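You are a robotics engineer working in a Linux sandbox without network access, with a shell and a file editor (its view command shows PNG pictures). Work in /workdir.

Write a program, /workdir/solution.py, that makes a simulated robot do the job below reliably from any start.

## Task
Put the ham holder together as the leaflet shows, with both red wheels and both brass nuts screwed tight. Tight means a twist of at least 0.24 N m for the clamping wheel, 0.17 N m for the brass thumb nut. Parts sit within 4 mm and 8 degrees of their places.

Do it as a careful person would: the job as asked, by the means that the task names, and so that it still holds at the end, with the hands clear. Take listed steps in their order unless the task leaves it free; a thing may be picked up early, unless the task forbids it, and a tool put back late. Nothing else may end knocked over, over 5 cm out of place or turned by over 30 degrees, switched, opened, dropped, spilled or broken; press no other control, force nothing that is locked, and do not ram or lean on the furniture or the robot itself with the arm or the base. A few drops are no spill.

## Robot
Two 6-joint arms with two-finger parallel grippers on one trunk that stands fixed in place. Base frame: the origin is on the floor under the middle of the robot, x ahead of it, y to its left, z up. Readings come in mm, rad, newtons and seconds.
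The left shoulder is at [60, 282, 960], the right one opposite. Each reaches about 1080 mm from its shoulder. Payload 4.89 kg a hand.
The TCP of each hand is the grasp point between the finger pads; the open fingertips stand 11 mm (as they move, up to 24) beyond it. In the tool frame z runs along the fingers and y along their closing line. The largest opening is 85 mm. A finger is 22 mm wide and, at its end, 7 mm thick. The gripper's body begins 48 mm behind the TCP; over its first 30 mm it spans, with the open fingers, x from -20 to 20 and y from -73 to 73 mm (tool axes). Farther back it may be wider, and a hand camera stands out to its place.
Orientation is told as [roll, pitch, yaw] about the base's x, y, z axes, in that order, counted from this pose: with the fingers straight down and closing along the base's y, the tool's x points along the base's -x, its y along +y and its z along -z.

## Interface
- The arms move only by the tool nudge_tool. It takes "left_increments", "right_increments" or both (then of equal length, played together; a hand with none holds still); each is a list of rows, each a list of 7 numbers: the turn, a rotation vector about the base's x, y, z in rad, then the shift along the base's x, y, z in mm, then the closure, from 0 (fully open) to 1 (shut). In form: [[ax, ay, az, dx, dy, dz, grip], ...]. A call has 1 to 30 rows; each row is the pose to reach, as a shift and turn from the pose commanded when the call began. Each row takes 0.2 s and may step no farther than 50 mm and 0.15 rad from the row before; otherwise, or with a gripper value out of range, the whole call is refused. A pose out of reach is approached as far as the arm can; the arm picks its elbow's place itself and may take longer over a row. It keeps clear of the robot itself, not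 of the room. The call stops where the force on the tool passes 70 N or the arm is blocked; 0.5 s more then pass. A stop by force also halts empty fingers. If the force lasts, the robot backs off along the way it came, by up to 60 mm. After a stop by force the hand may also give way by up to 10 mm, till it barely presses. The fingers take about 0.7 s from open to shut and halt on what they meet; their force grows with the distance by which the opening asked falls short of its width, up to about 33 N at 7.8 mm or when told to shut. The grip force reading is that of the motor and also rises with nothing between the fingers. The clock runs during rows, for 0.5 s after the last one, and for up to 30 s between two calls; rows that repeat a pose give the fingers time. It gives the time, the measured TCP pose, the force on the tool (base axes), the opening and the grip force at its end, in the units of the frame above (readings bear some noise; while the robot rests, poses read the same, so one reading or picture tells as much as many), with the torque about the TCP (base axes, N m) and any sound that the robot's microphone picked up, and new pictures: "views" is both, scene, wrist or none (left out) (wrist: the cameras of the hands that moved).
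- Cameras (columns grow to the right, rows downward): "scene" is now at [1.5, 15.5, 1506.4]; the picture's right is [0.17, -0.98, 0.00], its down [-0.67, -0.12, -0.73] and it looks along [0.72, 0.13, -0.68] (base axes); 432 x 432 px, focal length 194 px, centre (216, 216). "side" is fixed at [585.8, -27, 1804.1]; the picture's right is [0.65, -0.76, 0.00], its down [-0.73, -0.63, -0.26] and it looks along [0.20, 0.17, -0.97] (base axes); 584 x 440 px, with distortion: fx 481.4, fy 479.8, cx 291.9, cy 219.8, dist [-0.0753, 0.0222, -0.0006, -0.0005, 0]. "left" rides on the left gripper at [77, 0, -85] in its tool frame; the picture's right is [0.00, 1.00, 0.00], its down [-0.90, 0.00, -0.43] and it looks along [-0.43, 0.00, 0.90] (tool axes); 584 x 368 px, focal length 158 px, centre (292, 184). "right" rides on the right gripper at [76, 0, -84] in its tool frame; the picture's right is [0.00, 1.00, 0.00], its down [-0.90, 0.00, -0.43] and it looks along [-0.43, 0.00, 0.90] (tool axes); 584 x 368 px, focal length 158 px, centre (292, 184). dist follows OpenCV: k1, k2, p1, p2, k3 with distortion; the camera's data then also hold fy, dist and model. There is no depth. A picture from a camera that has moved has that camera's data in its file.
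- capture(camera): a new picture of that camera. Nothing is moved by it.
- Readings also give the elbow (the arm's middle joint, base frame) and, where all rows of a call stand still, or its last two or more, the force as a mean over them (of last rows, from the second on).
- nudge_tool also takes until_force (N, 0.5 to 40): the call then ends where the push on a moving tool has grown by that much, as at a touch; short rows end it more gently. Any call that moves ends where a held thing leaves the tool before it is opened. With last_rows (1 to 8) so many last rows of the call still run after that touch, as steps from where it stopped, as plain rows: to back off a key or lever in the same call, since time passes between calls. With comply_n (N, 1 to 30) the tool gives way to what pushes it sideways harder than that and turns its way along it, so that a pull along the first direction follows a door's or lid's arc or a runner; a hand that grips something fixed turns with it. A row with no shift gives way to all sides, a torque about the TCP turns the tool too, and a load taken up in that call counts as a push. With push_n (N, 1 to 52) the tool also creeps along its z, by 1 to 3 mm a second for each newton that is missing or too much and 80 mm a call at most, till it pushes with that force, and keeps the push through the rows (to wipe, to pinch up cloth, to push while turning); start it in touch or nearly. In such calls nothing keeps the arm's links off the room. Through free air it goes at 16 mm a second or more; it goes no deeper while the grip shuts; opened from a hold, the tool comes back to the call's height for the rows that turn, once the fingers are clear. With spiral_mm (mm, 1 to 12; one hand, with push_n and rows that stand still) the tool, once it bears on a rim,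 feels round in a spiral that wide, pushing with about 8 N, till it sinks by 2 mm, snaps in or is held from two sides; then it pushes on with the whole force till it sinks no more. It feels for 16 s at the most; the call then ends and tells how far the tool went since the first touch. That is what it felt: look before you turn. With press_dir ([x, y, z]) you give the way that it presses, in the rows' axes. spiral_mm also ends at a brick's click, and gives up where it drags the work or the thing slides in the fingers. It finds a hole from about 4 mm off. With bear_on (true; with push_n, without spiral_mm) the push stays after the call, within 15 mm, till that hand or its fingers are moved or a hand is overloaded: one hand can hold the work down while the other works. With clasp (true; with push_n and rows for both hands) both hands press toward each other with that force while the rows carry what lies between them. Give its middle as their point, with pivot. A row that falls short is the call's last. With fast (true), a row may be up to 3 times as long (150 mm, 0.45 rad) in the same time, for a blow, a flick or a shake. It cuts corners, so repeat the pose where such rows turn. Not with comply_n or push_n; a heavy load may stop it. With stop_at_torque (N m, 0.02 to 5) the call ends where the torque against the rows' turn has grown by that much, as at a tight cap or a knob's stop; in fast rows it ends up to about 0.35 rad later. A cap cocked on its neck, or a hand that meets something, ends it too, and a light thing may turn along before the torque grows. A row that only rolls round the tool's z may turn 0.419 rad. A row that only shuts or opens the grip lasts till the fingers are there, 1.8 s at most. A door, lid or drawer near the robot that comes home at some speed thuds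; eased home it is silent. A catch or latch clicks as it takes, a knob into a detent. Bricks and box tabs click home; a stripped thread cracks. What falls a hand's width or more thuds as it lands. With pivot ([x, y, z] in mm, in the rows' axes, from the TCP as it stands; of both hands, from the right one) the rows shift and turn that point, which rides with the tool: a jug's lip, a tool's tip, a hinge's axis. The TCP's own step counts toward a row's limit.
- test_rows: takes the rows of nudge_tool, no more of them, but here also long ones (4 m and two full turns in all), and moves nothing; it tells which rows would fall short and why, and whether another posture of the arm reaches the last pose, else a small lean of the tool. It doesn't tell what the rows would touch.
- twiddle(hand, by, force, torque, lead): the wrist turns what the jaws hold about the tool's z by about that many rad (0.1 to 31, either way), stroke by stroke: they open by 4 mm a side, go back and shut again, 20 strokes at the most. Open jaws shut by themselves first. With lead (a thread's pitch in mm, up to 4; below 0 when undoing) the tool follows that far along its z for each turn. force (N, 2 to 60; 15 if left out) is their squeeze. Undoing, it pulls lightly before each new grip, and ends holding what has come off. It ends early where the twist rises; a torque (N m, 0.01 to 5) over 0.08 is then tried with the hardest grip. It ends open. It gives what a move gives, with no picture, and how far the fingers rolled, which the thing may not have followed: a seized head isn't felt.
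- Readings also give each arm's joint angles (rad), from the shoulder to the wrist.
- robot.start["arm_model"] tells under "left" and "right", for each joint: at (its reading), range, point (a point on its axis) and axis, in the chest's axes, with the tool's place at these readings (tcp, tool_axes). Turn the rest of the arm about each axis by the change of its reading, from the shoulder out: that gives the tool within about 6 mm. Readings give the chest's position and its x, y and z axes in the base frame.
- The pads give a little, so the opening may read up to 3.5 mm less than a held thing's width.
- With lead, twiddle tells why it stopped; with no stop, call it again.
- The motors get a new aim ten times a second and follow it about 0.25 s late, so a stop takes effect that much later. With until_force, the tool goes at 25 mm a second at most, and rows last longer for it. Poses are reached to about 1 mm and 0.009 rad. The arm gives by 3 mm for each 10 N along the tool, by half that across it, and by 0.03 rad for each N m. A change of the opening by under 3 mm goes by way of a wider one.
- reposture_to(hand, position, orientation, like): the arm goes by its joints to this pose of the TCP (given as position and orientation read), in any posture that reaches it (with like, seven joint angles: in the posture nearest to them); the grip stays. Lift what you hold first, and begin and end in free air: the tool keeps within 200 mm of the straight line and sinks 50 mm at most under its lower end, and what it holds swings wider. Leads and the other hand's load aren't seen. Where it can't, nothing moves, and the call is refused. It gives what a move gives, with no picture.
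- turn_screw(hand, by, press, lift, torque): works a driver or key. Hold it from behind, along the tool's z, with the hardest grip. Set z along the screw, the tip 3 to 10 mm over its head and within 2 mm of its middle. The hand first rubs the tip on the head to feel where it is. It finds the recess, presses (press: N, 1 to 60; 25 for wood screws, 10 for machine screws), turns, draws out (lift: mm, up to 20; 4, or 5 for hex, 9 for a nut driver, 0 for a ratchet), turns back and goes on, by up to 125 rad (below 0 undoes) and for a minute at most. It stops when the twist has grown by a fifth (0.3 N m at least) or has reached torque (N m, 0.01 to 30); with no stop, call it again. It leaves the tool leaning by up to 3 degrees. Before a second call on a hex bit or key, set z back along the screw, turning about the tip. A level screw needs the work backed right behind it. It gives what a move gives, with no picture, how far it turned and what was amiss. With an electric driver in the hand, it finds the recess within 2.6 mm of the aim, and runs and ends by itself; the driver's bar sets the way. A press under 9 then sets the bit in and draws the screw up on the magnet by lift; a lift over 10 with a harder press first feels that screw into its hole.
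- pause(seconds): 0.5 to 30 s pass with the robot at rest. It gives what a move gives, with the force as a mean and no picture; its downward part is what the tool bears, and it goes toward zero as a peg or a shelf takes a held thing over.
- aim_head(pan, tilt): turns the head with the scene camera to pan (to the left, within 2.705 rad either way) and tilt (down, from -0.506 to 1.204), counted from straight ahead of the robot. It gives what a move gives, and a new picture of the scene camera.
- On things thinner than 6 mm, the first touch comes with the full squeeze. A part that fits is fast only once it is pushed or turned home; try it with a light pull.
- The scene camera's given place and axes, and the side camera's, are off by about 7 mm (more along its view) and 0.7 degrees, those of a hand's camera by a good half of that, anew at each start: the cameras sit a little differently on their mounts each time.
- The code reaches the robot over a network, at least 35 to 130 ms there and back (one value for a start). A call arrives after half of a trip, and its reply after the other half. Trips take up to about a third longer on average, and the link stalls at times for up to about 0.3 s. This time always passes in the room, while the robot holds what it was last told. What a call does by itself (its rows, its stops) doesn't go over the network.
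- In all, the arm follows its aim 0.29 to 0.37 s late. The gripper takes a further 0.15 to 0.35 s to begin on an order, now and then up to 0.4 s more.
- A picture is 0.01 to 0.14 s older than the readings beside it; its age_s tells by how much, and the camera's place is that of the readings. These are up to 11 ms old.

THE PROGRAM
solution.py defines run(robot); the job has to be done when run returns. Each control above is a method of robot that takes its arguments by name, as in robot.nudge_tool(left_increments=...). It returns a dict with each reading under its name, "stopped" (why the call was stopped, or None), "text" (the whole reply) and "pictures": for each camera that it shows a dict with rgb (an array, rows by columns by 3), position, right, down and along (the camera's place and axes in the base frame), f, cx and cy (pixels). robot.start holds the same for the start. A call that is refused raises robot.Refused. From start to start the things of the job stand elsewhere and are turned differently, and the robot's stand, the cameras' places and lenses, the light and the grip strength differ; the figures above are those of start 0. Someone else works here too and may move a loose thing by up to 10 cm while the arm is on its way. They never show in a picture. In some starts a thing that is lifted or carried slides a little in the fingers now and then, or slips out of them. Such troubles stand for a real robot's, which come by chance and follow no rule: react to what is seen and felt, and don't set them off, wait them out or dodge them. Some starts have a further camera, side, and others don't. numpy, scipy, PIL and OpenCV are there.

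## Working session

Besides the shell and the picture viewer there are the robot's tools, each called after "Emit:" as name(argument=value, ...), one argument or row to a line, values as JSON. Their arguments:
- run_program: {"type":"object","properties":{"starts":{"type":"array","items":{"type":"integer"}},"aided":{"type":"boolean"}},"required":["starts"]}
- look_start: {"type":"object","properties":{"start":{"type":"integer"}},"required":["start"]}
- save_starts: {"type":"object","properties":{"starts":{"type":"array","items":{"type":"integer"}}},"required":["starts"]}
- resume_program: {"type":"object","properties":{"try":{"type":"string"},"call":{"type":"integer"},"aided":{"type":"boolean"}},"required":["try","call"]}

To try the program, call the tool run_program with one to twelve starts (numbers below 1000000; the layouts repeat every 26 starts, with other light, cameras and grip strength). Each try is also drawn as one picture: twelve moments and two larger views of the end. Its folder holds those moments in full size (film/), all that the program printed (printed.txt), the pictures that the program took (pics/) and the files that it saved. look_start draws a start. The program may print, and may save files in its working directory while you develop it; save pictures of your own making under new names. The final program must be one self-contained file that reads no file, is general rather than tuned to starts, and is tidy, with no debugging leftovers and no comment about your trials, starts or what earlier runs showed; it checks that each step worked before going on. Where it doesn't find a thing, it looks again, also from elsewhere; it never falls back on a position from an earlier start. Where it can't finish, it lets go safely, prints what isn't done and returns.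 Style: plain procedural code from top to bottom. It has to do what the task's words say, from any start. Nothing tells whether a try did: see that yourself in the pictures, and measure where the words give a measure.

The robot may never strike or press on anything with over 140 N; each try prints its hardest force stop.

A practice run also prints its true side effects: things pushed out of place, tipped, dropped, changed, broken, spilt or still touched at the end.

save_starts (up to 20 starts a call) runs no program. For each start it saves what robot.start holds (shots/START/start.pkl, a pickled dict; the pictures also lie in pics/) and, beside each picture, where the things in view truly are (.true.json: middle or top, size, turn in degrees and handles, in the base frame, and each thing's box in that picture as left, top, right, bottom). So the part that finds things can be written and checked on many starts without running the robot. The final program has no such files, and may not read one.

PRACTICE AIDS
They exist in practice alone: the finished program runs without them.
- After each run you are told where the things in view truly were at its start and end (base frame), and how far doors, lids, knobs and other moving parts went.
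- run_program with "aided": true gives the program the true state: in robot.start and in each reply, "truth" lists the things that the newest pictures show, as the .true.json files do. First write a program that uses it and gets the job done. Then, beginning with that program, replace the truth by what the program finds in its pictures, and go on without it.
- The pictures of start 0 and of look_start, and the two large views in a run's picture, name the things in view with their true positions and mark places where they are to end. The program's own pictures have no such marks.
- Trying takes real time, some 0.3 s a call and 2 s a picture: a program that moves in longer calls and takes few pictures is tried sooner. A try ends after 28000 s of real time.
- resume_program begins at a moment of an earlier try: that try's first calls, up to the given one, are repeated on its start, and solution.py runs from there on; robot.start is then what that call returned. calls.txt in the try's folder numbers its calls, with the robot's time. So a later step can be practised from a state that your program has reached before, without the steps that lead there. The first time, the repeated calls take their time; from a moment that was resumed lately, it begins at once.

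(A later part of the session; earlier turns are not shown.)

```bash
cd /workdir; cat src/d_motion.py src/e_grasps.py
```

```text
# ---------------------------------------------------------------- the arms

class Trouble(Exception):
    """A step went wrong; the message says how."""


SIDE = {"left": 1, "right": -1}
SHOULDER = {hand: np.array([60.0, 420.0 * side, 960.0]) for hand, side in SIDE.items()}
ARM_SPAN, WRIST_OFFSET, WRIST_LINK, HAND_LENGTH, FULL_GAP = 817.0, 133.0, 100.0, 242.0, 85.3


def reading(hand, name):
    return np.array(state["readings"][f"{hand}_{name}"], float)


def hand_pose(hand):
    T = pose(reading(hand, "position"))
    T[:3, :3] = Rotation.from_euler("xyz", reading(hand, "orientation")).as_matrix()
    return T


def load_of(hand):
    return next((own for own in things.values() if own["hand"] == hand), None)


def command(control, **arguments):
    reply = getattr(state["robot"], control)(**arguments)
    state["readings"].update(reply)
    for own in things.values():
        if own["hand"]:
            own["T"] = hand_pose(own["hand"]) @ own["in_hand"]
    return reply


def look(hand):
    picture = state["robot"].capture(camera=hand)["pictures"][hand]
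    return make_view(hand, picture, float(reading(hand, "finger_gap")))


def raised(T, height):
    return pose((0, 0, height)) @ T


def way(corners, step):
    """Poses along a path. The yaw is never taken the short way round, where the wrist has its stop."""
    coordinates = [np.r_[T[:3, 3], turn_of(flat(0, 0, 0, -yaw_of(T)) @ T)[:2], yaw_of(T)] for T in corners]
    poses = []
    for a, b in zip(coordinates, coordinates[1:]):
        n = int(max(length(b[:3] - a[:3]) / step, length(b[3:] - a[3:]) / 0.125)) + 1
        poses += [flat(*c[:3], c[5]) @ pose(turn=(c[3], c[4], 0)) for c in np.linspace(a, b, n + 1)[1:]]
    return poses


def follow(hand, poses, **options):
    """Take a hand through poses; returns why it stopped, or None."""
    while poses:
        here, batch, poses = hand_pose(hand), poses[:28], poses[28:]
        if length(batch[0][:3, 3] - here[:3, 3]) > 49 or length(turn_of(batch[0] @ inv(here))) > 0.148:
            return "it fell short"
        rows = [[*turn_of(T @ inv(here)).tolist(), *(T - here)[:3, 3].tolist(), state["grip"][hand]]
                for T in batch]
        stopped = command("nudge_tool", **{f"{hand}_increments": rows}, **options)["stopped"]
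        if stopped:
            return stopped
    return None


def move(hand, *corners, step=40, **options):
    """Move a hand along straight lines."""
    return follow(hand, way([hand_pose(hand), *corners], step), **options)


def set_opening(hand, opening):
    """Open or shut the fingers; returns the gap they come to."""
    state["grip"][hand] = float(np.clip(1 - opening / FULL_GAP, 0, 1))
    command("nudge_tool", **{f"{hand}_increments": [[0.0] * 6 + [state["grip"][hand]]] * 2})
    return float(reading(hand, "finger_gap"))


def home_in(hand, goal, tolerance=0.55):
    """Correct the hand till it, or the underside of what it holds, stands at goal.

    The arm moves in steps of about a millimetre and half a degree, which sets the tolerance.
    """
    load = load_of(hand)
    point = load["in_hand"][:3, 3] if load else np.zeros(3)
    for _ in range(5):
        here = hand_pose(hand)
        error = moved(goal, point) - moved(here, point)
        if abs(turn_of(goal @ inv(here))).max() > 0.007:
            move(hand, goal, step=10)
        elif abs(error * (1, 1, 0.6)).max() > tolerance:
            move(hand, pose(error) @ here, step=10)
        else:
            return


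# ---------------------------------------------------------------- reach and room

def arm_at(hand, H):
    """For a pose of the hand: the joints from wrist to shoulder, the reach to spare and the wrist's roll."""
    shoulder, wrist = SHOULDER[hand], moved(H, [0, 0, HAND_LENGTH])
    x, y, _ = wrist - shoulder
    heading = np.arctan2(y, x) + SIDE[hand] * np.arcsin(min(1, WRIST_OFFSET / np.hypot(x, y)))
    across = np.array([-np.sin(heading), np.cos(heading), 0])
    link = unit(np.cross(across, H[:3, 2]))
    housing = wrist - WRIST_LINK * link
    forearm = housing + SIDE[hand] * WRIST_OFFSET * across
    roll = np.arctan2(-H[:3, 1] @ link, H[:3, 0] @ link)
    return [wrist, housing, forearm, shoulder], ARM_SPAN - length(forearm - shoulder), roll


def spare_reach(hand, H):
    """How much farther the arm could stretch at this pose; below 0 it is not to be used."""
    _, spare, roll = arm_at(hand, H)
    wound_up = abs(roll) > 2.9 or abs(yaw_of(H)) > 3.08 or abs(roll - yaw_of(H)) > 2
    return -100.0 if wound_up else spare - 4


def spare_upright(x, y, z):
    """The same for the left hand, upright, at many points at once."""
    shoulder = SHOULDER["left"]
    level = np.sqrt(ARM_SPAN ** 2 - (z + HAND_LENGTH - shoulder[2]) ** 2)
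    return np.hypot(level + WRIST_LINK, WRIST_OFFSET) - np.hypot(x - shoulder[0], y - shoulder[1]) - 4


def drawn_in(hand, H):
    """The pose, drawn toward the shoulder as far as is needed to reach it."""
    for _ in range(3):
        joints, spare, _ = arm_at(hand, H)
        H = pose(unit((joints[3] - joints[2]) * (1, 1, 0)) * max(0, 6 - spare)) @ H
    return H


def obstacles(*without):
    clouds = [moved(own["T"], SHAPES[own["kind"]]["cloud"]) for own in things.values()
              if not own["hand"] and not any(own is other for other in without)]
    return np.vstack(clouds + [state["leaflet"]])


def lowest_of(T, model):
    return moved(T, model["corners"])[:, 2].min()


def distance_to(T, model, cloud, limit=30.0):
    """The distance from a model at pose T to a cloud of points, up to limit."""
    local = moved(inv(T), cloud[cloud[:, 2] > lowest_of(T, model) - limit])
    near = ((local > model["corners"].min(0) - limit) & (local < model["corners"].max(0) + limit)).all(1)
    if not near.any():
        return limit
    return min(limit, *(-depth_in(planes, local[near]).max() for planes in model["planes"]))


def room(hand, H, gap, cloud):
    """The least distance from the hand and its arm to a cloud of points; below 0 they meet."""
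    model = hand_model(round(gap))
    if lowest_of(H, model) < state["table"] + 0.5:
        return -1.0
    least = distance_to(H, model, cloud)
    joints = arm_at(hand, H)[0]
    for a, b in zip(joints, joints[1:]):
        lowest = min(a[2], b[2]) - 55
        high = cloud[cloud[:, 2] > lowest - 30] - a
        share = np.clip(high @ (b - a) / length(b - a) ** 2, 0, 1)
        least = min(least, lowest - state["table"], length(high - share[:, None] * (b - a)).min(initial=99) - 55)
    return least


def free_way(hand, goal, gap):
    """The corners of the lowest way to goal that keeps clear of everything: up, across and down."""
    load, cloud, start = load_of(hand), obstacles(), hand_pose(hand)

    def room_at(H):
        if not load:
            return room(hand, H, gap, cloud)
        T, model = H @ load["in_hand"], SHAPES[load["kind"]]
        return min(room(hand, H, gap, cloud), distance_to(T, model, cloud), lowest_of(T, model) - state["table"])

    tight = min(3, room_at(start) - 1.5, room_at(goal) - 1.5)
    for margin, rise in product((12 if load else 22, 6), range(0, 300, 9)):
        z = max(start[2, 3], goal[2, 3]) + rise
        up, across = (drawn_in(hand, raised(T, z - T[2, 3])) for T in (start, goal))
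        legs = ((up, across, margin), (start, up, tight), (across, goal, tight))
        if all(room_at(H) > least for a, b, least in legs for H in way([a, b], 12)):
            return [b for a, b in ((start, up), (up, across)) if abs(a - b).max() > 1e-3] + [goal]
    raise Trouble("there is no free way for the hand")


def travel(hand, goal, opening=None):
    corners = free_way(hand, goal, max(float(reading(hand, "finger_gap")), opening or 0))
    if opening is not None:
        state["grip"][hand] = 1 - opening / FULL_GAP
    stopped = move(hand, *corners, step=30 if load_of(hand) else 45)
    if stopped or length((hand_pose(hand) - goal)[:3, 3]) > 15:
        raise Trouble(f"the {hand} hand did not get through: {stopped}")


def park(hand):
    place = flat(540, 430 if hand == "left" else -300, state["table"] + 280)
    if length((hand_pose(hand) - place)[:3, 3]) > 20:
        travel(hand, place)


# ---------------------------------------------------------------- ways to hold the parts

def grasp(x, y, z, yaw, width, tilt=0.0, twist=0.0, lean=0.0, slack=9.0, back=45.0, cost=0.0):
    """A grasp with the fingertips at (x, y, z) of a part, closing across yaw.

    tilt turns the hand about its closing line and lean about the line across that. With twist the
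    hand comes in askew and the part swings round as the fingers shut. slack is the room left on
    either side of the part and back the distance from which the hand goes in.
    """
    hold = flat(x, y, z + 11 * np.sin(abs(tilt)), yaw) @ pose(turn=(lean, tilt, 0)) \
        @ flat(0, 0, tip_reach(width))
    take = flat(x, y, 0, twist) @ flat(-x, -y, 0) @ hold
    opening = FULL_GAP if twist else width + 2 * slack
    return dict(hold=hold, take=take, width=width, opening=opening, twist=twist, back=flat(0, 0, back),
                cost=cost + 12 * abs(tilt) + 60 * abs(twist))


def both_ways(x, y, z, yaw, width, tilts=(0,), **more):
    return [grasp(x, y, z, yaw + turn, width, np.radians(tilt), **more) for turn in (0, np.pi) for tilt in tilts]


def all_round(z, width, tilts=(0,), **more):
    return [g for yaw in np.arange(12) * np.pi / 12 for g in both_ways(0, 0, z, yaw, width, tilts, **more)]


ACROSS, TILTS = np.pi / 2, (0, -15, 15, -30, 30, 45)
DISH_GRASPS = [grasp(59.8 * np.cos(a), 59.8 * np.sin(a), 8, a + side * ACROSS, 2, lean=side * 0.49, slack=5, back=35)
               for a in np.arange(18) * np.pi / 9 for side in (1, -1)]

# For putting a part in its place:
FITTING_GRASPS = {
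    "dish": DISH_GRASPS,
    "cradle": [grasp(0, side * 61, 17, turn * side * ACROSS, 40, back=50, cost=4 - 4 * turn)
               for side in (1, -1) for turn in (1, -1)],
    "wheel": all_round(5, 34, slack=7, back=35),
    "nut": all_round(5, 24.2, slack=7, back=32),
    "dowel": all_round(19, 12, back=32),
    "post": [grasp(-5, 0, 80, np.pi, 40, back=50), grasp(-5, 0, 80, 0, 40, back=50, cost=2)],
    "arm": [grasp(-17, 0, 3, np.pi, 40), grasp(-17, 0, 3, 0, 40, cost=2)],
    "saddle": both_ways(0, 0, 2.5, ACROSS, 28),
    "bar": both_ways(0, 0, 7, ACROSS, 28, back=35),
}

# For moving it to another spot on the table:
SHIFTING_GRASPS = {
    "dish": DISH_GRASPS,
    "cradle": [g for y in (-61, 61) for g in both_ways(0, y, 15, ACROSS, 40, TILTS, back=55)],
    "wheel": all_round(4, 34, (0, 20, 40), slack=6),
    "nut": all_round(3, 24.2, (0, 20, 40), slack=6),
    "dowel": all_round(19, 12, (0, 20, 40)),
    "post": both_ways(0, 0, 86, 0, 40, TILTS, back=55)
    + [grasp(end * 28, 0, z, (1 - end) * ACROSS, 40, 0.8, twist, back=60, cost=10)
       for end in (1, -1) for z in (8, 24) for twist in np.arange(-7, 8) * 0.11],
    "arm": both_ways(-17, 0, 3, 0, 40, TILTS) + both_ways(15, 0, 3, 0, 40, TILTS, cost=8)
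    + [g for y in (-36, 36) for g in both_ways(-50, y, 3, ACROSS, 32, TILTS, back=70, cost=8)],
    "saddle": [g for y in (-45, 0, 45) for g in both_ways(0, y, 2.5, ACROSS, 28, TILTS, cost=abs(y) / 5)],
    "bar": both_ways(0, 0, 5, ACROSS, 28, TILTS)
    + [g for y in (-30, 30) for g in both_ways(0, y, 2, ACROSS, 28, TILTS, cost=8)],
}


# ---------------------------------------------------------------- the leaflet's steps

def step(name, on, place, entry, rests=0.0, pitch=None, torque=None):
    """The part name goes to a place on the part on.

    entry is the height over that place at which it meets its first pin. A threaded part rests
    on its thread at about the height rests, and is then screwed down to torque.
    """
    return dict(name=name, on=on, place=flat(*place), entry=entry, rests=rests, pitch=pitch, torque=torque)


WHEEL, NUT = dict(rests=8.0, pitch=1.25, torque=0.36), dict(rests=8.0, pitch=1.0, torque=0.26)
STEPS = [
    step("dish", "board", (BOSS_X, 0, 24), 21),
    step("cradle", "board", (BOSS_X, 0, 27), 18),
    step("wheel 1", "board", (BOSS_X, 0, 31), 14, **WHEEL),
    step("post", "board", (POST_X, 0, 24), 145),
    step("dowel", "post", (-HOLE_X, 0, 94), 16),
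    step("arm", "board", (POST_X, 0, 134), 35),
    step("wheel 2", "board", (POST_X + HOLE_X, 0, 154), 15, **WHEEL),
    step("saddle", "arm", (ARM_STUD_X, 0, 20), 44),
    step("bar", "arm", (ARM_STUD_X, 0, 46), 18),
    step("nut 1", "arm", (ARM_STUD_X, -ARM_STUD_Y, 51), 13, **NUT),
    step("nut 2", "arm", (ARM_STUD_X, ARM_STUD_Y, 51), 13, **NUT),
]


def place_of(job):
    return things[job["on"]]["T"] @ job["place"]


# ---------------------------------------------------------------- choosing grasps and places

def grasp_room(hand, H, chosen, cloud):
    """The room for the hand at a grasp and on its way in; below 0 if it is out of reach."""
    back = H @ chosen["back"]
    if spare_reach(hand, H) < 0 or spare_reach(hand, back) < 0:
        return -1.0
    least = 30.0
    for T, gap in ((H, chosen["opening"]), (H, chosen["width"]), (back, chosen["opening"])):
        least = min(least, room(hand, T, gap, cloud)) if least > 0 else least
    return least


def usable_grasps(hand, own, T, grasps, cloud):
    """The grasps that a hand can take of a part at T, with their costs, the best first."""
    model = SHAPES[own["kind"]]
    itself, found = moved(T, model["cloud"]), []
    for chosen in grasps:
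        H = T @ chosen["take"]
        around = grasp_room(hand, H, chosen, cloud)
        if around > 2.5 and (model["hollow"] or distance_to(H, hand_model(round(chosen["opening"])), itself) > 2):
            found.append((chosen["cost"] + abs(yaw_of(H)) - min(around, 12) - min(spare_reach(hand, H), 20) / 4,
                          chosen))
    return sorted(found, key=lambda f: f[0])


def plan_fitting(own, T, job):
    """The best grasp of a part at T for putting it in its place and its turn there, or None."""
    cloud, goal = obstacles(own), place_of(job)
    turns = np.arange(0, 2 * np.pi - 0.1, max(SHAPES[own["kind"]]["period"], np.pi / 6))
    plans = []
    for cost, chosen in usable_grasps("left", own, T, FITTING_GRASPS[own["kind"]], cloud)[:6]:
        for turn in turns:
            H = goal @ flat(0, 0, 0, turn) @ chosen["hold"]
            spare = spare_reach("left", raised(H, job["entry"] + 8))
            around = grasp_room("left", H, chosen, cloud) if spare > 0 else -1
            if around > 1:
                plans.append((cost + abs(yaw_of(H)) - min(around, 6) - min(spare, 20) / 4, chosen, turn))
    return min(plans, key=lambda p: p[0])[1:] if plans else None


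def free_places(own):
    """Poses on the table with room for a part: cost, lack of reach for the left hand and pose, the best first."""
    space, model = free_space(own), SHAPES[own["kind"]]
    spots = MAP[::6, ::6][space[::6, ::6] > 25]
    lack = np.maximum(0, 15 - spare_upright(spots[:, 0], spots[:, 1], state["table"] + model["height"] + 70))
    places = []
    for turn in np.arange(-6, 6) * np.pi / 6:
        T = flat(0, 0, state["table"], yaw_of(own["T"]) + turn)
        outline = moved(T, model["cloud"][::len(model["cloud"]) // 150 + 1])
        around = at_map(space, spots[:, None] + outline).min(1)
        cost = 0.5 * lack + 0.03 * length((spots - own["T"][:3, 3])[:, :2]) + 2 * abs(turn) \
            - 0.5 * np.minimum(around, 45)
        places += [(cost[k], lack[k], pose(spots[k]) @ T) for k in np.flatnonzero((around > 14) & (lack < 150))]
    return sorted(places, key=lambda p: p[0])


def plan_shift(own, job):
    """The hand, grasp and place that best bring a part to where it can be taken for fitting."""
    cloud, places = obstacles(own), free_places(own)
    best, suits = (np.inf, None), {}
    for hand in HANDS:
        for cost, chosen in usable_grasps(hand, own, own["T"], SHIFTING_GRASPS[own["kind"]], cloud)[:8]:
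            for k, (place_cost, lack, T) in enumerate(places):
                if cost + place_cost >= best[0] or len(suits) > 40:
                    break
                if grasp_room(hand, T @ chosen["hold"], chosen, cloud) > 6:
                    if not lack and k not in suits:
                        suits[k] = plan_fitting(own, T, job) is not None
                    if lack or suits[k]:
                        best = (cost + place_cost, (hand, chosen, T))
    if best[1] is None:
        raise Trouble("neither hand can get at it")
    return best[1]


# ---------------------------------------------------------------- choosing where the board goes

STUD_TO_MIDDLE, FOOT_SPREAD = 125.0, 170.0      # from the boss to the centre of friction, and the spread of that
HIGH_POINTS = np.array([(135, 0, 290), (165, 0, 215), (90, -60, 250), (90, 60, 250)])      # of the TCP, on the board


def trailed(slide, shift):
    """Where the board (x and y of its boss, yaw) comes as its boss is drawn by shift: it swings in behind."""
    yaw = slide[..., 2]
    swing = (np.sin(yaw) * shift[..., 0] - np.cos(yaw) * shift[..., 1]) * STUD_TO_MIDDLE
    return slide + np.concatenate([shift, swing[..., None] / (FOOT_SPREAD ** 2 + STUD_TO_MIDDLE ** 2)], -1)


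def on_slid_board(slide, points):
    x, y, yaw = np.moveaxis(slide, -1, 0)[..., None]
    u, v = points[:, 0] - BOSS_X, points[:, 1]
    return np.stack([x + u * np.cos(yaw) - v * np.sin(yaw), y + u * np.sin(yaw) + v * np.cos(yaw)], -1)


def slide_of(board):
    return np.array([*moved(board["T"], [BOSS_X, 0, 0])[:2], yaw_of(board["T"])])


def spare_over_board(slide):
    """The least reach that the left arm has to spare for the work on the board's far end."""
    x, y = np.moveaxis(on_slid_board(slide, HIGH_POINTS), -1, 0)
    return spare_upright(x, y, state["table"] + HIGH_POINTS[:, 2]).min(-1)


def plan_slide():
    """The first leg of the best way of two legs to draw the board into reach; None if it may as well stay."""
    start, space = slide_of(things["board"]), free_space(*assembly())
    sides = np.linspace(-1, 1, 25)
    outline = np.array([(200 * a, 75 * b) for s in sides for a, b in ((s, 1), (s, -1), (1, s), (-1, s))])
    legs = np.array(list(product(np.arange(-120, 31, 15.0), np.arange(-50, 226, 25.0))))
    ways = np.array([(a, b) for a in legs for b in legs if a.any() or not b.any()])
    slide, tightest = np.tile(start, (len(ways), 1)), np.full(len(ways), 99.0)
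    at_start = at_map(space, on_slid_board(start, outline))
    for leg in np.repeat([0, 1], 8):
        slide = trailed(slide, ways[:, leg] / 8)
        around = at_map(space, on_slid_board(slide, outline))
        tightest = np.minimum(tightest, (around - np.minimum(at_start - 3, 14)).min(1))
    cost = 0.04 * length(ways).sum(1) - np.minimum(spare_over_board(slide), 12) - 0.25 * np.minimum(around.min(1), 45) \
        - 4 * np.minimum(tightest, 0) + 100 * np.maximum(0, abs(slide[:, 2] - start[2]) - 0.3)
    stay = cost[~ways.any((1, 2))][0]
    return ways[cost.argmin(), 0] if cost.min() < stay - 4 else None
```

```bash
cd /workdir; cat src/c_search.py; cat build.py hook.py x5.py x7.py show.py; cat runs/021_start0/printed.txt | tail -60
```

```text
# ---------------------------------------------------------------- searching by colour

CELL = 3.0
MAP_X, MAP_Y = 520 + CELL * np.arange(240), -510 + CELL * np.arange(480)
MAP = np.dstack([*np.meshgrid(MAP_X, MAP_Y, indexing="ij"), np.zeros((len(MAP_X), len(MAP_Y)))])


def ramp(value, start, end):
    return np.clip((value - start) / (end - start), 0, 1)


def paint(view, corners, mask):
    """Mark in mask what a convex solid covers in the picture."""
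    pixel, inside = project(view, corners)
    if inside.any():
        cv2.fillConvexPoly(mask, cv2.convexHull(np.clip(pixel, -3000, 3000).astype(np.int32)), 1)


def colours_of(view):
    """How well each pixel matches each colour, judged against the blue of the table."""
    if "colours" not in view:
        rgb = view["rgb"]
        blue = rgb[(rgb[..., 2] > 1.25 * rgb[..., 0]) & (rgb[..., 2] > 40)]
        if len(blue) > 3000:
            state["blue"][view["hand"]] = np.median(blue, 0)
        r, g, b = np.log((rgb + 8) / (state["blue"][view["hand"]] + 8)).transpose(2, 0, 1).astype(np.float32)
        warm, green, light = r - b, g - (r + b) / 2, (r + g + b) / 3
        neutral, tinted = ramp(warm, 0.12, 0.25) * ramp(warm, 0.75, 0.6), ramp(warm, 0.5, 0.7)
        glare = ramp(rgb[..., :2].min(-1), 215, 245)
        hand = np.zeros(rgb.shape[:2], np.uint8)
        for solid in hand_solids(view["gap"])[:8]:
            paint(view, moved(view["pose"], np.minimum(solid, (99, 99, 80))), hand)
        view["colours"] = dict(
            table=ramp(warm, 0.22, 0.12) * ramp(abs(green), 0.12, 0.06),
            black=neutral * ramp(light, 0.25, -0.1), grey=neutral * ramp(light, -0.35, -0.05),
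            white=neutral * ramp(light, 0, 0.25), red=ramp(green, -0.1, -0.2),
            wood=tinted * ramp(green, 0, 0.03) * ramp(green, 0.22, 0.15),
            brown=tinted * ramp(green, 0.04, 0.01) * ramp(green, -0.16, -0.1),
            brass=np.maximum(ramp(warm, 0.3, 0.5) * ramp(green, 0.08, 0.15), 0.7 * glare),
            open=1 - hand.astype(np.float32))
    return view["colours"]


def on_level(view, image, z):
    """A picture as it falls on the map at height z, and how much each cell of that counts."""
    camera = camera_of(view)
    if "weight" not in view:
        ray = MAP + (0, 0, state["table"]) - camera[:3, 3]
        steep = np.clip(-100 * ray[..., 2] / (ray ** 2).sum(-1), 0, 1)
        view["weight"] = (steep ** 2 * (ray @ camera[:3, 2] > 20)).astype(np.float32)
    lens = np.c_[np.eye(3)[:, :2] * view["f"], [*view["centre"], 1]]
    cells = np.array([[0, CELL, MAP_X[0]], [CELL, 0, MAP_Y[0]], [0, 0, z], [0, 0, 1]])
    shown, seen = (cv2.warpPerspective(np.float32(layer), lens @ inv(camera)[:3] @ cells, MAP.shape[1::-1],
                                       flags=cv2.INTER_LINEAR | cv2.WARP_INVERSE_MAP)
                   for layer in (image, colours_of(view)["open"]))
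    return shown, seen * view["weight"]


def covered_by(view, known):
    """The pixels of a view that these things cover."""
    mask = np.zeros(view["rgb"].shape[:2], np.uint8)
    for own in known:
        for solid in SHAPES[own["kind"]]["solids"]:
            paint(view, moved(own["T"], solid), mask)
    return cv2.dilate(mask, np.ones((3, 3)))


ALIKE = {"wood": "wood brass", "white": "white grey brass", "grey": "grey white black brass",
         "black": "black grey", "brown": "brown wood", "red": "red", "brass": "brass"}


def unexplained(view, colour, own):
    """Where a view shows a colour that none of the other known things accounts for."""
    alike = [o for o in things.values() if o is not own and colour in ALIKE[SHAPES[o["kind"]]["colour"]]]
    return colours_of(view)[colour] * (1 - covered_by(view, alike))


def top_view(model, T, x, y):
    """The height of a model's top over points of the map; -inf beside it."""
    top = np.full(x.shape, -np.inf)
    for planes in model["planes"]:
        a, b, c, d = (planes @ inv(T)).T[..., None, None]
        z = -(a * x + b * y + d) / np.where(abs(c) < 1e-6, 1e-6, c)
        upper, lower = np.where(c > -1e-6, z, np.inf).min(0), np.where(c <= -1e-6, z, -np.inf).max(0)
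        top = np.maximum(top, np.where(upper > lower, upper, -np.inf))
    return top


def candidates(own, views, rest, count=3):
    """The likeliest poses of a thing that lies as rest does, by its colour and its shape from above."""
    model = SHAPES[own["kind"]]
    radius = length(moved(rest, model["corners"])[:, :2]).max()
    cells = int(radius / CELL) + 5
    x, y = np.mgrid[-cells:cells + 1, -cells:cells + 1] * CELL
    top = np.maximum(top_view(model, rest, x, y), 0).astype(np.float32)
    around = cv2.dilate(top, np.ones((9, 9))) * (cv2.dilate(top, np.ones((3, 3))) == 0)
    weights = (top > 0) / (top > 0).sum() - 0.6 * (around > 0) / (around > 0).sum()
    level = np.round((top + around) / 8) * 8
    images = [unexplained(view, model["colour"], own) for view in views]
    layers = []
    for z in np.unique(level):
        if abs(weights[level == z]).sum() > 0.03:
            shown, weight = np.stack([on_level(v, image, z) for v, image in zip(views, images)], 1)
            layer = (shown * weight).sum(0) / (weight.sum(0) + 0.003)
            layers.append((rfft2(layer), np.float32(weights * (level == z))))
    period = model["period"] if tilt_of(rest) < 0.1 else 2 * np.pi
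    yaws = np.arange(0, period, min(0.4, 12 / radius))
    scores = []
    for yaw in yaws:
        turn = cv2.getRotationMatrix2D((cells, cells), np.degrees(yaw), 1)
        spectrum = sum(layer * rfft2(cv2.warpAffine(kernel, turn, kernel.shape), MAP.shape[:2]).conj()
                       for layer, kernel in layers)
        scores.append(np.roll(irfft2(spectrum), (cells, cells), (0, 1)))
    score, best_yaw = np.max(scores, 0) * state["over_table"], yaws[np.argmax(scores, 0)]
    found = []
    for _ in range(count):
        cell = np.unravel_index(score.argmax(), score.shape)
        found.append((score[cell], flat(*MAP[cell][:2], 0, best_yaw[cell]) @ rest))
        score[length(MAP - MAP[cell]) < min(radius, 25)] = 0
    return found


def colour_share(own, views):
    """The share of a thing's surface, as the views see it, that has its colour."""
    model = SHAPES[own["kind"]]
    skin = model["skin"][::len(model["skin"]) // 300 + 1]
    points, normals = moved(own["T"], skin[:, :3]), skin[:, 3:] @ own["T"][:3, :3].T
    shown = [np.zeros(4)]
    for view in views:
        facing = points[(unit(camera_of(view)[:3, 3] - points) * normals).sum(1) > 0.3]
        pixel = project(view, facing[in_sight(view, facing, own, things.values())])[0]
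        if len(pixel):
            shown.append(sample(colours_of(view)[model["colour"]], pixel))
    return np.concatenate(shown).mean()


def freedom_of(own):
    standing_round = SHAPES[own["kind"]]["period"] == ROUND and abs(own["T"][2, 2]) > 0.9
    return LYING[:5] + (1e-4,) if standing_round else LYING


def best_views(own, views, count=3):
    """The views that show most of a thing."""
    corners = moved(own["T"], SHAPES[own["kind"]]["corners"])

    def worth(view):
        return project(view, corners)[1].mean() / length(camera_of(view)[:3, 3] - own["T"][:3, 3])

    return sorted(views, key=worth)[-count:]


def locate(own, views, rests):
    """Find a thing anywhere on the table; returns how well the best pose matches, from 0 to 1."""
    found = sorted((c for rest in rests for c in candidates(own, views, rest)), key=lambda c: -c[0])
    best = (0.0, own["T"])
    for score, T in found[:5]:
        if score > max(0.15, 0.7 * found[0][0]):
            for flip in (0, np.pi) if own["kind"] in ("board", "post") else (0,):
                own["T"] = T @ flat(0, 0, 0, flip)
                quality = fit([own], best_views(own, views), freedom_of(own))
                best = max(best, (0.7 * quality + 0.3 * score, own["T"]), key=lambda b: b[0])
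    own["T"] = best[1]
    return best[0]


# ---------------------------------------------------------------- the map of the table

def bare_table(views):
    """The cells of the map where any of the views shows the table itself."""
    bare = np.zeros(MAP.shape[:2], bool)
    for view in views:
        shown, weight = on_level(view, cv2.erode(colours_of(view)["table"], np.ones((2, 2))), state["table"])
        bare |= (shown > 0.7) & (weight > 0.004)
    return bare


def largest_patch(mask):
    """The rectangle round the largest connected patch of a mask."""
    count, labels, stats, _ = cv2.connectedComponentsWithStats(np.uint8(mask))
    patch = np.zeros(mask.shape, np.uint8)
    if count > 1:
        cells = cv2.findNonZero(np.uint8(labels == 1 + stats[1:, cv2.CC_STAT_AREA].argmax()))
        cv2.fillConvexPoly(patch, np.int32(cv2.boxPoints(cv2.minAreaRect(cells)).round()), 1)
    return patch > 0


def map_the_table(views):
    solid = cv2.morphologyEx(np.uint8(bare_table(views)), cv2.MORPH_OPEN, np.ones((5, 5)))
    state["over_table"] = largest_patch(solid)


def map_the_leaflet(views):
    """Take the large patch of the table that something other than a part hides for a steep heap."""
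    masks = [cv2.dilate(covered_by(view, things.values()), np.ones((5, 5))) for view in views]
    hidden, weight = np.stack([on_level(view, mask, state["table"]) for view, mask in zip(views, masks)], 1)
    behind_part = np.take_along_axis(hidden, weight.argmax(0)[None], 0)[0] > 0.5
    unknown = state["over_table"] & ~bare_table(views) & ~behind_part
    heap = largest_patch(cv2.morphologyEx(np.uint8(unknown), cv2.MORPH_OPEN, np.ones((9, 9))))
    height = np.minimum(4 * distance_transform_edt(heap) * CELL, 300)
    state["clear"] = state["over_table"] & ~heap
    state["leaflet"] = (MAP + (state["table"] + height)[..., None] * (0, 0, 1))[::3, ::3][heap[::3, ::3]]


def footprint(own):
    mask = np.zeros(MAP.shape[:2], np.uint8)
    for solid in SHAPES[own["kind"]]["solids"]:
        cells = (moved(own["T"], solid)[:, 1::-1] - MAP[0, 0, 1::-1]) / CELL
        cv2.fillConvexPoly(mask, cv2.convexHull(np.round(cells).astype(np.int32)), 1)
    return mask > 0


def at_map(image, points):
    cells = np.round((points[..., :2] - MAP[0, 0, :2]) / CELL).astype(int)
    return image[np.clip(cells[..., 0], 0, len(MAP_X) - 1), np.clip(cells[..., 1], 0, len(MAP_Y) - 1)]


def free_space(*without):
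    """For each cell of the map, the distance to the table's edge or to the nearest thing."""
    free = state["clear"].copy()
    for own in things.values():
        if not own["hand"] and not any(own is other for other in without):
            free &= ~footprint(own)
    return distance_transform_edt(free) * CELL
import sys,glob,base64,zlib
src=''.join(open(f).read() for f in sorted(glob.glob('/workdir/src/[a-y]_*.py')))
if len(sys.argv)>1:
    src+=open('/workdir/hook.py').read()
    src+='BLOB=%r\n'%(base64.b64encode(zlib.compress(open(sys.argv[2],'rb').read())) if len(sys.argv)>2 else None)
    src+=open('/workdir/xc.py').read()+open(sys.argv[1]).read()
open('/workdir/solution.py','w').write(src);compile(src,'s','exec');print(len(src.split('\n')),'lines')


# ================================================================ DEV ONLY
import sys, pickle, base64, zlib, time as _time
np.set_printoptions(suppress=True, precision=2, linewidth=170)
KIND={'ham holder board':'board','fat dish':'dish','ham cradle':'cradle','wooden post':'post','dowel':'dowel','cross arm':'arm','hoof saddle':'saddle','clamp bar':'bar','clamping wheel':'wheel','brass thumb nut':'nut','dowel holder':'holder'}
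DEV=dict(n=0,views=[],truth=None,t0=_time.time())
def true_things(tr):
    out={}
    for t in tr:
        if t['name'] not in KIND: continue
        k=KIND[t['name']];n=k
        if k in('wheel','nut'): n=k+('2' if k+'1' in out else '1')
        T=flat(*t['centre'][:2],t['foot_top_z'][0],np.radians(t['yaw']))
        if k=='arm':T=T@flat(10.5,0,0)
        out[n]=thing(k,T)
    return out
def report(*words):
    print(f"[{DEV['n']} t={state['readings']['time_s']:.0f} r={_time.time()-DEV['t0']:.0f}]",*[round(float(w),2) if isinstance(w,(float,np.floating)) else w for w in words])
class Spy:
    def __init__(s,r): s.r=r; s.start=r.start; s.Refused=r.Refused
    def __getattr__(s,name):
        def f(**kw):
            DEV['n']+=1
            rep=getattr(s.r,name)(**kw)
            if rep.get('truth'): DEV['truth']=rep['truth']
            if name=='capture':
                c=kw['camera'];p=dict(rep['pictures'][c]);rgb=p.pop('rgb')
                DEV['views'].append(dict(n=DEV['n'],cam=c,pic=p,png=cv2.imencode('.png',rgb)[1].tobytes(),gap=state['readings'].get(c+'_finger_gap'),things=pickle.dumps(things),cal=pickle.dumps((state.get('correction'),state.get('table'))),truth=rep.get('truth')))
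            elif (rep.get("stopped") and "as much as was asked" not in rep["stopped"] and "torque grew" not in rep["stopped"]) or name in('twiddle',) or "push_n" in kw:
                print('     >>',name,{k:v for k,v in kw.items() if 'increments' not in k},'|',(rep.get('stopped') or '').replace('the commanded pose now lies on the row\'s line, as far along as the tool got','')[:200])
            if rep.get('sound'): print('     >> SOUND',DEV['n'],rep['sound'])
            return rep
        return f
def checkpoint(tag):
    sys.stdout.flush()
    st={k:v for k,v in state.items() if k not in('robot','readings','views')}
    pickle.dump((st,things,DEV['n']),open(f'cp_{tag}.pkl','wb'));print('CHECKPOINT',tag,DEV['n'])
def restore(robot,blob):
    st,th,n=pickle.loads(zlib.decompress(base64.b64decode(blob)));state.update(st);things.update(th);DEV['n']=n
    state['robot']=Spy(robot);state['readings']=dict(robot.start)
    if 'left_position' not in robot.start: state['readings'].update(robot.pause(seconds=0.5));DEV['n']+=1
def dump():
    pickle.dump((DEV['views'],state['mount']),open('views.pkl','wb'))
def run(robot):
    try:
        if BLOB: restore(robot,BLOB)
        else:
            begin(Spy(robot));survey();checkpoint('0')
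        for k,job in enumerate(STEPS):
            if not things[job['name']]['fitted']:
                do_step(job);checkpoint(str(k+1))
    finally: dump()
def run(robot):
    try:
        DEV['strip']=1
        if BLOB: restore(robot,BLOB)
        else:
            begin(Spy(robot));survey();checkpoint('0')
        for k,job in enumerate(STEPS):
            if not things[job['name']]['fitted']:
                do_step(job);checkpoint(str(k+1))
    finally: dump()
"""show.py run idx... : overlay of the state *after* fit (things at next capture not known) """
exec(open('dev.py').read())
def load_views(run):
    D,m=pickle.load(open(glob.glob(f'/workdir/runs/{int(run):03d}_*/views.pkl')[0],'rb'));state['mount']=m
    return D
def view_of(d,setup=True):
    if setup:
        things.clear();things.update(pickle.loads(d['things']));state['correction'],state['table']=pickle.loads(d['cal'])
    p=dict(d['pic'],rgb=cv2.imdecode(np.frombuffer(d['png'],np.uint8),-1))
    return make_view(d['cam'],p,d['gap'])
if __name__=='__main__':
    D=load_views(sys.argv[1]);ns=[int(a) for a in sys.argv[2:] if a.isdigit()];print([d['n'] for d in D])
    full='full' in sys.argv;ims=[]
    for d in D:
        if d['n'] in ns:
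            v=view_of(d);k=2 if full else 3
            im=overlay(v,k) if 'raw' not in sys.argv else cv2.resize(v['rgb'].astype(np.uint8)[...,::-1],None,fx=k,fy=k,interpolation=cv2.INTER_CUBIC)
            im=np.ascontiguousarray(im if full else im[100*k:310*k,192*k:392*k]);cv2.putText(im,str(d['n']),(5,25),0,.9,(255,255,255),2);ims.append(im)
    c=(2 if len(ims)>2 else 1) if full else 3
    while len(ims)%c and len(ims)>c: ims.append(ims[0]*0)
    im=np.vstack([np.hstack(ims[i:i+c]) for i in range(0,len(ims),c)])
    if im.shape[1]>1900: im=cv2.resize(im,None,fx=.75,fy=.75,interpolation=cv2.INTER_AREA)
    cv2.imwrite('v/a.png',im)
[281 t=451 r=129]   gap 12.0 33.2 [-0.1 -0.1 -1. ]
[282 t=451 r=130]   in fingers 0.78 [-0.57  0.55 -0.  ] -0.0
[285 t=455 r=162]   hold 0.58 [ 0.84 -0.08] free 0.78 2.13 [ 1.24 -0.16 -1.1 ] -1.7 12.0
[285 t=455 r=162]   assembly 0.89 [ 0.13 -0.27 -0.  ] 0.04
[288 t=458 r=165]   hover [ 0.42  0.54 18.6 ] [-0.12  0.11  0.05]
[289 t=460 r=167]   blocked [ 0.42  0.22 14.1 ]
     >> nudge_tool {'push_n': 8, 'spiral_mm': 4, 'press_dir': [0, 0, -1]} | 
[291 t=479 r=204]   hold 0.69 [1.36 0.08] free 0.78 0.98 [0.71 0.11 0.76] -0.52 11.8
[291 t=479 r=204]   entered [ 0.46  1.29 -2.1 ] 1.36
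[292 t=480 r=205]   push -2.1 [ 0.6   0.3   7.7  -0.04  0.02  0.  ]
[293 t=481 r=207]   bears [ 0.26  1.29 -2.1 ]
[296 t=484 r=210]   assembly 0.87 [-0.36 -0.05 -0.  ] 0.04
[296 t=484 r=210]   placed 0.52 [-1.11  0.1  -0.  ] -0.0
CHECKPOINT 5 296
[296 t=484 r=210] arm
[296 t=484 r=212]  shift right [ 781.96 -184.67] [ 700. -204.] [0. 0.]
[299 t=493 r=217]   seen 0.92 [-0.07  0.06 -0.  ] 0.94
[303 t=500 r=222]   gap 40.0 32.1 [ 1.1 -0.2 -0.1]
[304 t=500 r=222]   in fingers 0.92 [0.26 0.32 0.  ] 0.04
[306 t=503 r=227]   hold 0.88 [-0.85  0.4 ] free 0.89 0.68 [-0.74  0.35 -0.35] -0.25 40.0
[311 t=509 r=232]   seen 0.95 [-0.08  0.2  -0.  ] 0.86
[314 t=519 r=238]   seen 0.98 [-0.63 -0.1  -0.  ] 0.89
[317 t=525 r=242]   gap 40.2 32.0 [-0.6  0.5 -0.4]
[318 t=525 r=243]   in fingers 0.89 [ 0.34 -0.26 -0.  ] -0.19
[321 t=533 r=251]   hold 0.88 [ 0.34 -0.01] free 0.83 0.88 [ 0.49  0.04 -0.76] -0.08 40.2
[321 t=533 r=251]   assembly 0.87 [-0.04  0.32 -0.  ] 0.0
[325 t=537 r=254]   hover [-0.02 -0.16 37.65] [ 0.17  0.   -0.15]
[327 t=539 r=256]   hold 0.82 [-0.35  0.11] free 0.88 1.33 [-0.36  0.17 -0.59] -0.65 40.2
[327 t=539 r=256]   entered [-0.12 -0.51 31.25] 0.41
[328 t=540 r=257]   push 31.25 [-0.4  -0.4  -0.6   0.    0.03 -0.03]
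[331 t=547 r=266]   push 13.78 [-0.8  -1.2   3.2   0.01  0.06 -0.08]
[334 t=552 r=275]   push 13.38 [-0.1  -0.4   4.1   0.    0.05 -0.04]
[337 t=558 r=283]   push 13.3 [-0.4  -3.6   5.4   0.03  0.06 -0.06]
[340 t=564 r=293]   push 13.32 [ 0.6  -2.8   5.1   0.05  0.02  0.01]
[343 t=569 r=303]   push 13.23 [-0.5  -1.2   5.    0.07  0.02 -0.05]
[346 t=575 r=316]   push 13.28 [-0.8  -2.8   4.6   0.05  0.02 -0.01]
[349 t=581 r=329]   push 13.03 [-1.3  -2.4   7.5   0.    0.01 -0.07]
[351 t=585 r=341] arm: it sticks on its pin
Traceback (most recent call last):
  File "solution.py", line 1533, in run
    do_step(job);checkpoint(str(k+1))
    ~~~~~~~^^^^^
  File "solution.py", line 1471, in do_step
    recover(own)
    ~~~~~~~^^^^^
  File "solution.py", line 1468, in do_step
    return fit_part(job)
  File "solution.py", line 1436, in fit_part
    seat(own, job, turn)
    ~~~~^^^^^^^^^^^^^^^^
  File "solution.py", line 1238, in seat
    slide_down(own, job, free)
    ~~~~~~~~~~^^^^^^^^^^^^^^^^
  File "solution.py", line 1208, in slide_down
    raise Trouble("it sticks on its pin")
<run_path>.Trouble: it sticks on its pin
```

```bash
cd /workdir; ls runs/021_start0 runs/021_start0/film; python3 show.py 21 285 291 296 321 327 
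```

```text
runs/021_start0:
calls.txt
cp_4.pkl
cp_5.pkl
film
film.png
pics
printed.txt
solution.py
views.pkl

runs/021_start0/film:
00_362s.png
01_381s.png
02_402s.png
03_402s.png
04_424s.png
05_446s.png
06_479s.png
07_505s.png
08_532s.png
09_532s.png
10_563s.png
11_585s.png
[234, 237, 241, 243, 248, 251, 256, 259, 264, 275, 277, 282, 285, 291, 296, 299, 304, 306, 311, 314, 318, 321, 327]
```

View /workdir/v/a.png

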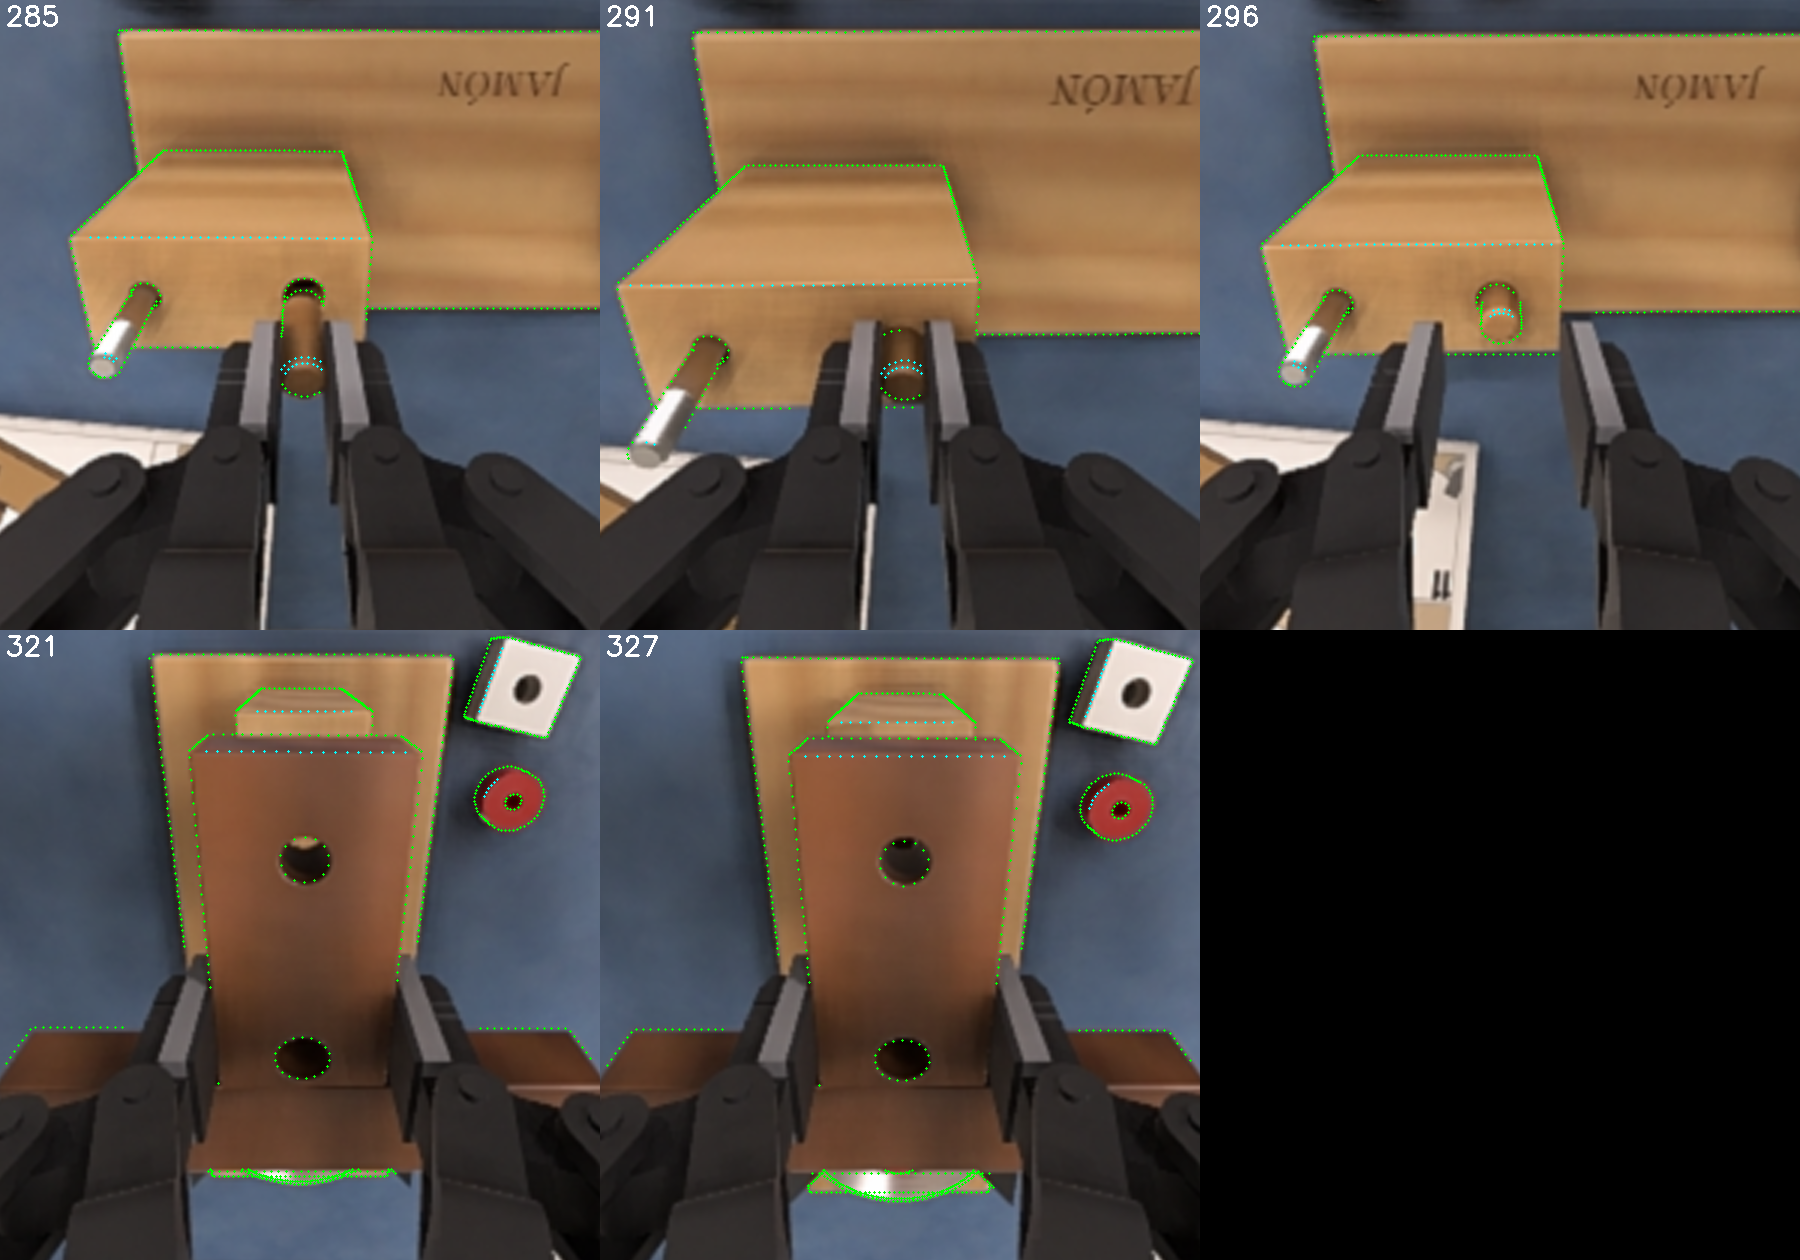

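```bash
cd /workdir; python3 - <<'E'
import json,glob
for f in sorted(glob.glob('shots/0/pics/*scene*.true.json')+glob.glob('shots/0/*.true.json'))[:1]:
    d=json.load(open(f))
    L=d if isinstance(d,list) else d.get('things',d)
    for t in L: print({k:v for k,v in t.items() if k not in('box',)})
E
tail -30 runs/021_start0/calls.txt | cut -c1-260; python3 show.py 21 275 277 282 raw
```

```text
{'name': 'ham holder board', 'centre': [881.0, 204.0, 824.0], 'size': [400.0, 150.0, 169.0], 'yaw': -94.0, 'tilt': 0, 'foot_top_z': [740.0, 909.0]}
{'name': 'fat dish', 'centre': [890.0, 521.0, 748.0], 'size': [132.0, 132.0, 17.0], 'yaw': -98.0, 'tilt': 0, 'foot_top_z': [740.0, 757.0]}
{'name': 'ham cradle', 'centre': [718.0, 510.0, 763.0], 'size': [40.0, 152.0, 46.0], 'yaw': -73.0, 'tilt': 0, 'foot_top_z': [740.0, 786.0]}
{'name': 'wooden post', 'centre': [943.0, -137.0, 795.0], 'size': [90.0, 40.0, 110.0], 'yaw': -91.0, 'tilt': 0, 'foot_top_z': [740.0, 850.0]}
{'name': 'dowel', 'centre': [751.0, 284.0, 760.0], 'size': [12.0, 12.0, 32.0], 'yaw': -101.0, 'tilt': 0, 'foot_top_z': [744.0, 776.0]}
{'name': 'cross arm', 'centre': [776.0, -176.0, 772.0], 'size': [111.0, 150.0, 64.0], 'yaw': -56.0, 'tilt': 0, 'foot_top_z': [740.0, 804.0]}
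{'name': 'hoof saddle', 'centre': [766.0, -50.0, 753.0], 'size': [28.0, 150.0, 26.0], 'yaw': -87.0, 'tilt': 0, 'foot_top_z': [740.0, 766.0]}
{'name': 'clamp bar', 'centre': [709.0, 61.0, 750.0], 'size': [28.0, 150.0, 21.0], 'yaw': 34.0, 'tilt': 0, 'foot_top_z': [740.0, 761.0]}
{'name': 'clamping wheel', 'centre': [685.0, 340.0, 750.0], 'size': [34.0, 34.0, 20.0], 'yaw': -66.0, 'tilt': 0, 'foot_top_z': [740.0, 760.0]}
{'name': 'brass thumb nut', 'centre': [660.0, 232.0, 748.0], 'size': [25.0, 25.0, 16.0], 'yaw': -105.0, 'tilt': 0, 'foot_top_z': [740.0, 756.0]}
{'name': 'clamping wheel', 'centre': [746.0, 342.0, 750.0], 'size': [34.0, 34.0, 20.0], 'yaw': -97.0, 'tilt': 0, 'foot_top_z': [740.0, 760.0]}
{'name': 'brass thumb nut', 'centre': [703.0, 170.0, 748.0], 'size': [25.0, 25.0, 16.0], 'yaw': -91.0, 'tilt': 0, 'foot_top_z': [740.0, 756.0]}
{'name': 'dowel holder', 'centre': [751.0, 284.0, 750.0], 'size': [40.0, 40.0, 20.0], 'yaw': -101.0, 'tilt': 0, 'foot_top_z': [740.0, 760.0]}
322 533.9 s nudge_tool
323 534.8 s nudge_tool
324 535.7 s nudge_tool
325 536.6 s nudge_tool
326 538.7 s nudge_tool
327 538.8 s capture
328 539.9 s pause
329 542.3 s nudge_tool
330 545.6 s nudge_tool
331 546.7 s pause
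332 548.0 s nudge_tool
333 551.3 s nudge_tool
334 552.4 s pause
335 553.7 s nudge_tool
336 557.0 s nudge_tool
337 558.1 s pause
338 559.4 s nudge_tool
339 562.7 s nudge_tool
340 563.7 s pause
341 565.0 s nudge_tool
342 568.3 s nudge_tool
343 569.3 s pause
344 570.6 s nudge_tool
345 573.9 s nudge_tool
346 575.0 s pause
347 576.2 s nudge_tool
348 579.5 s nudge_tool
349 580.6 s pause
350 581.9 s nudge_tool
351 585.2 s nudge_tool
[234, 237, 241, 243, 248, 251, 256, 259, 264, 275, 277, 282, 285, 291, 296, 299, 304, 306, 311, 314, 318, 321, 327]
```

View /workdir/runs/021_start0/film/11_585s.png

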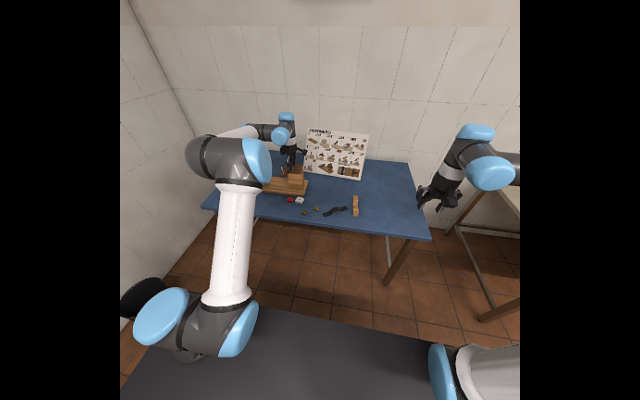

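```bash
cd /workdir; cat > solution.py <<'E'
import numpy as np
np.set_printoptions(suppress=True, precision=2, linewidth=170)
def run(robot):
    def show(r,tag): print(tag,round(r['time_s'],1),np.array(r['left_position']),np.degrees(r['left_orientation']),np.array(r['left_ft_force']),np.array(r['left_torque']),r['stopped'])
    r=robot.pause(seconds=0.5);show(r,'start')
    for k in range(12):
        r=robot.nudge_tool(left_increments=[[0,0,0,0,0,-1.0,1.0]]*3);show(r,k)
        if r['left_ft_force'][2]>28: break
E
```

```text
(no output)
```

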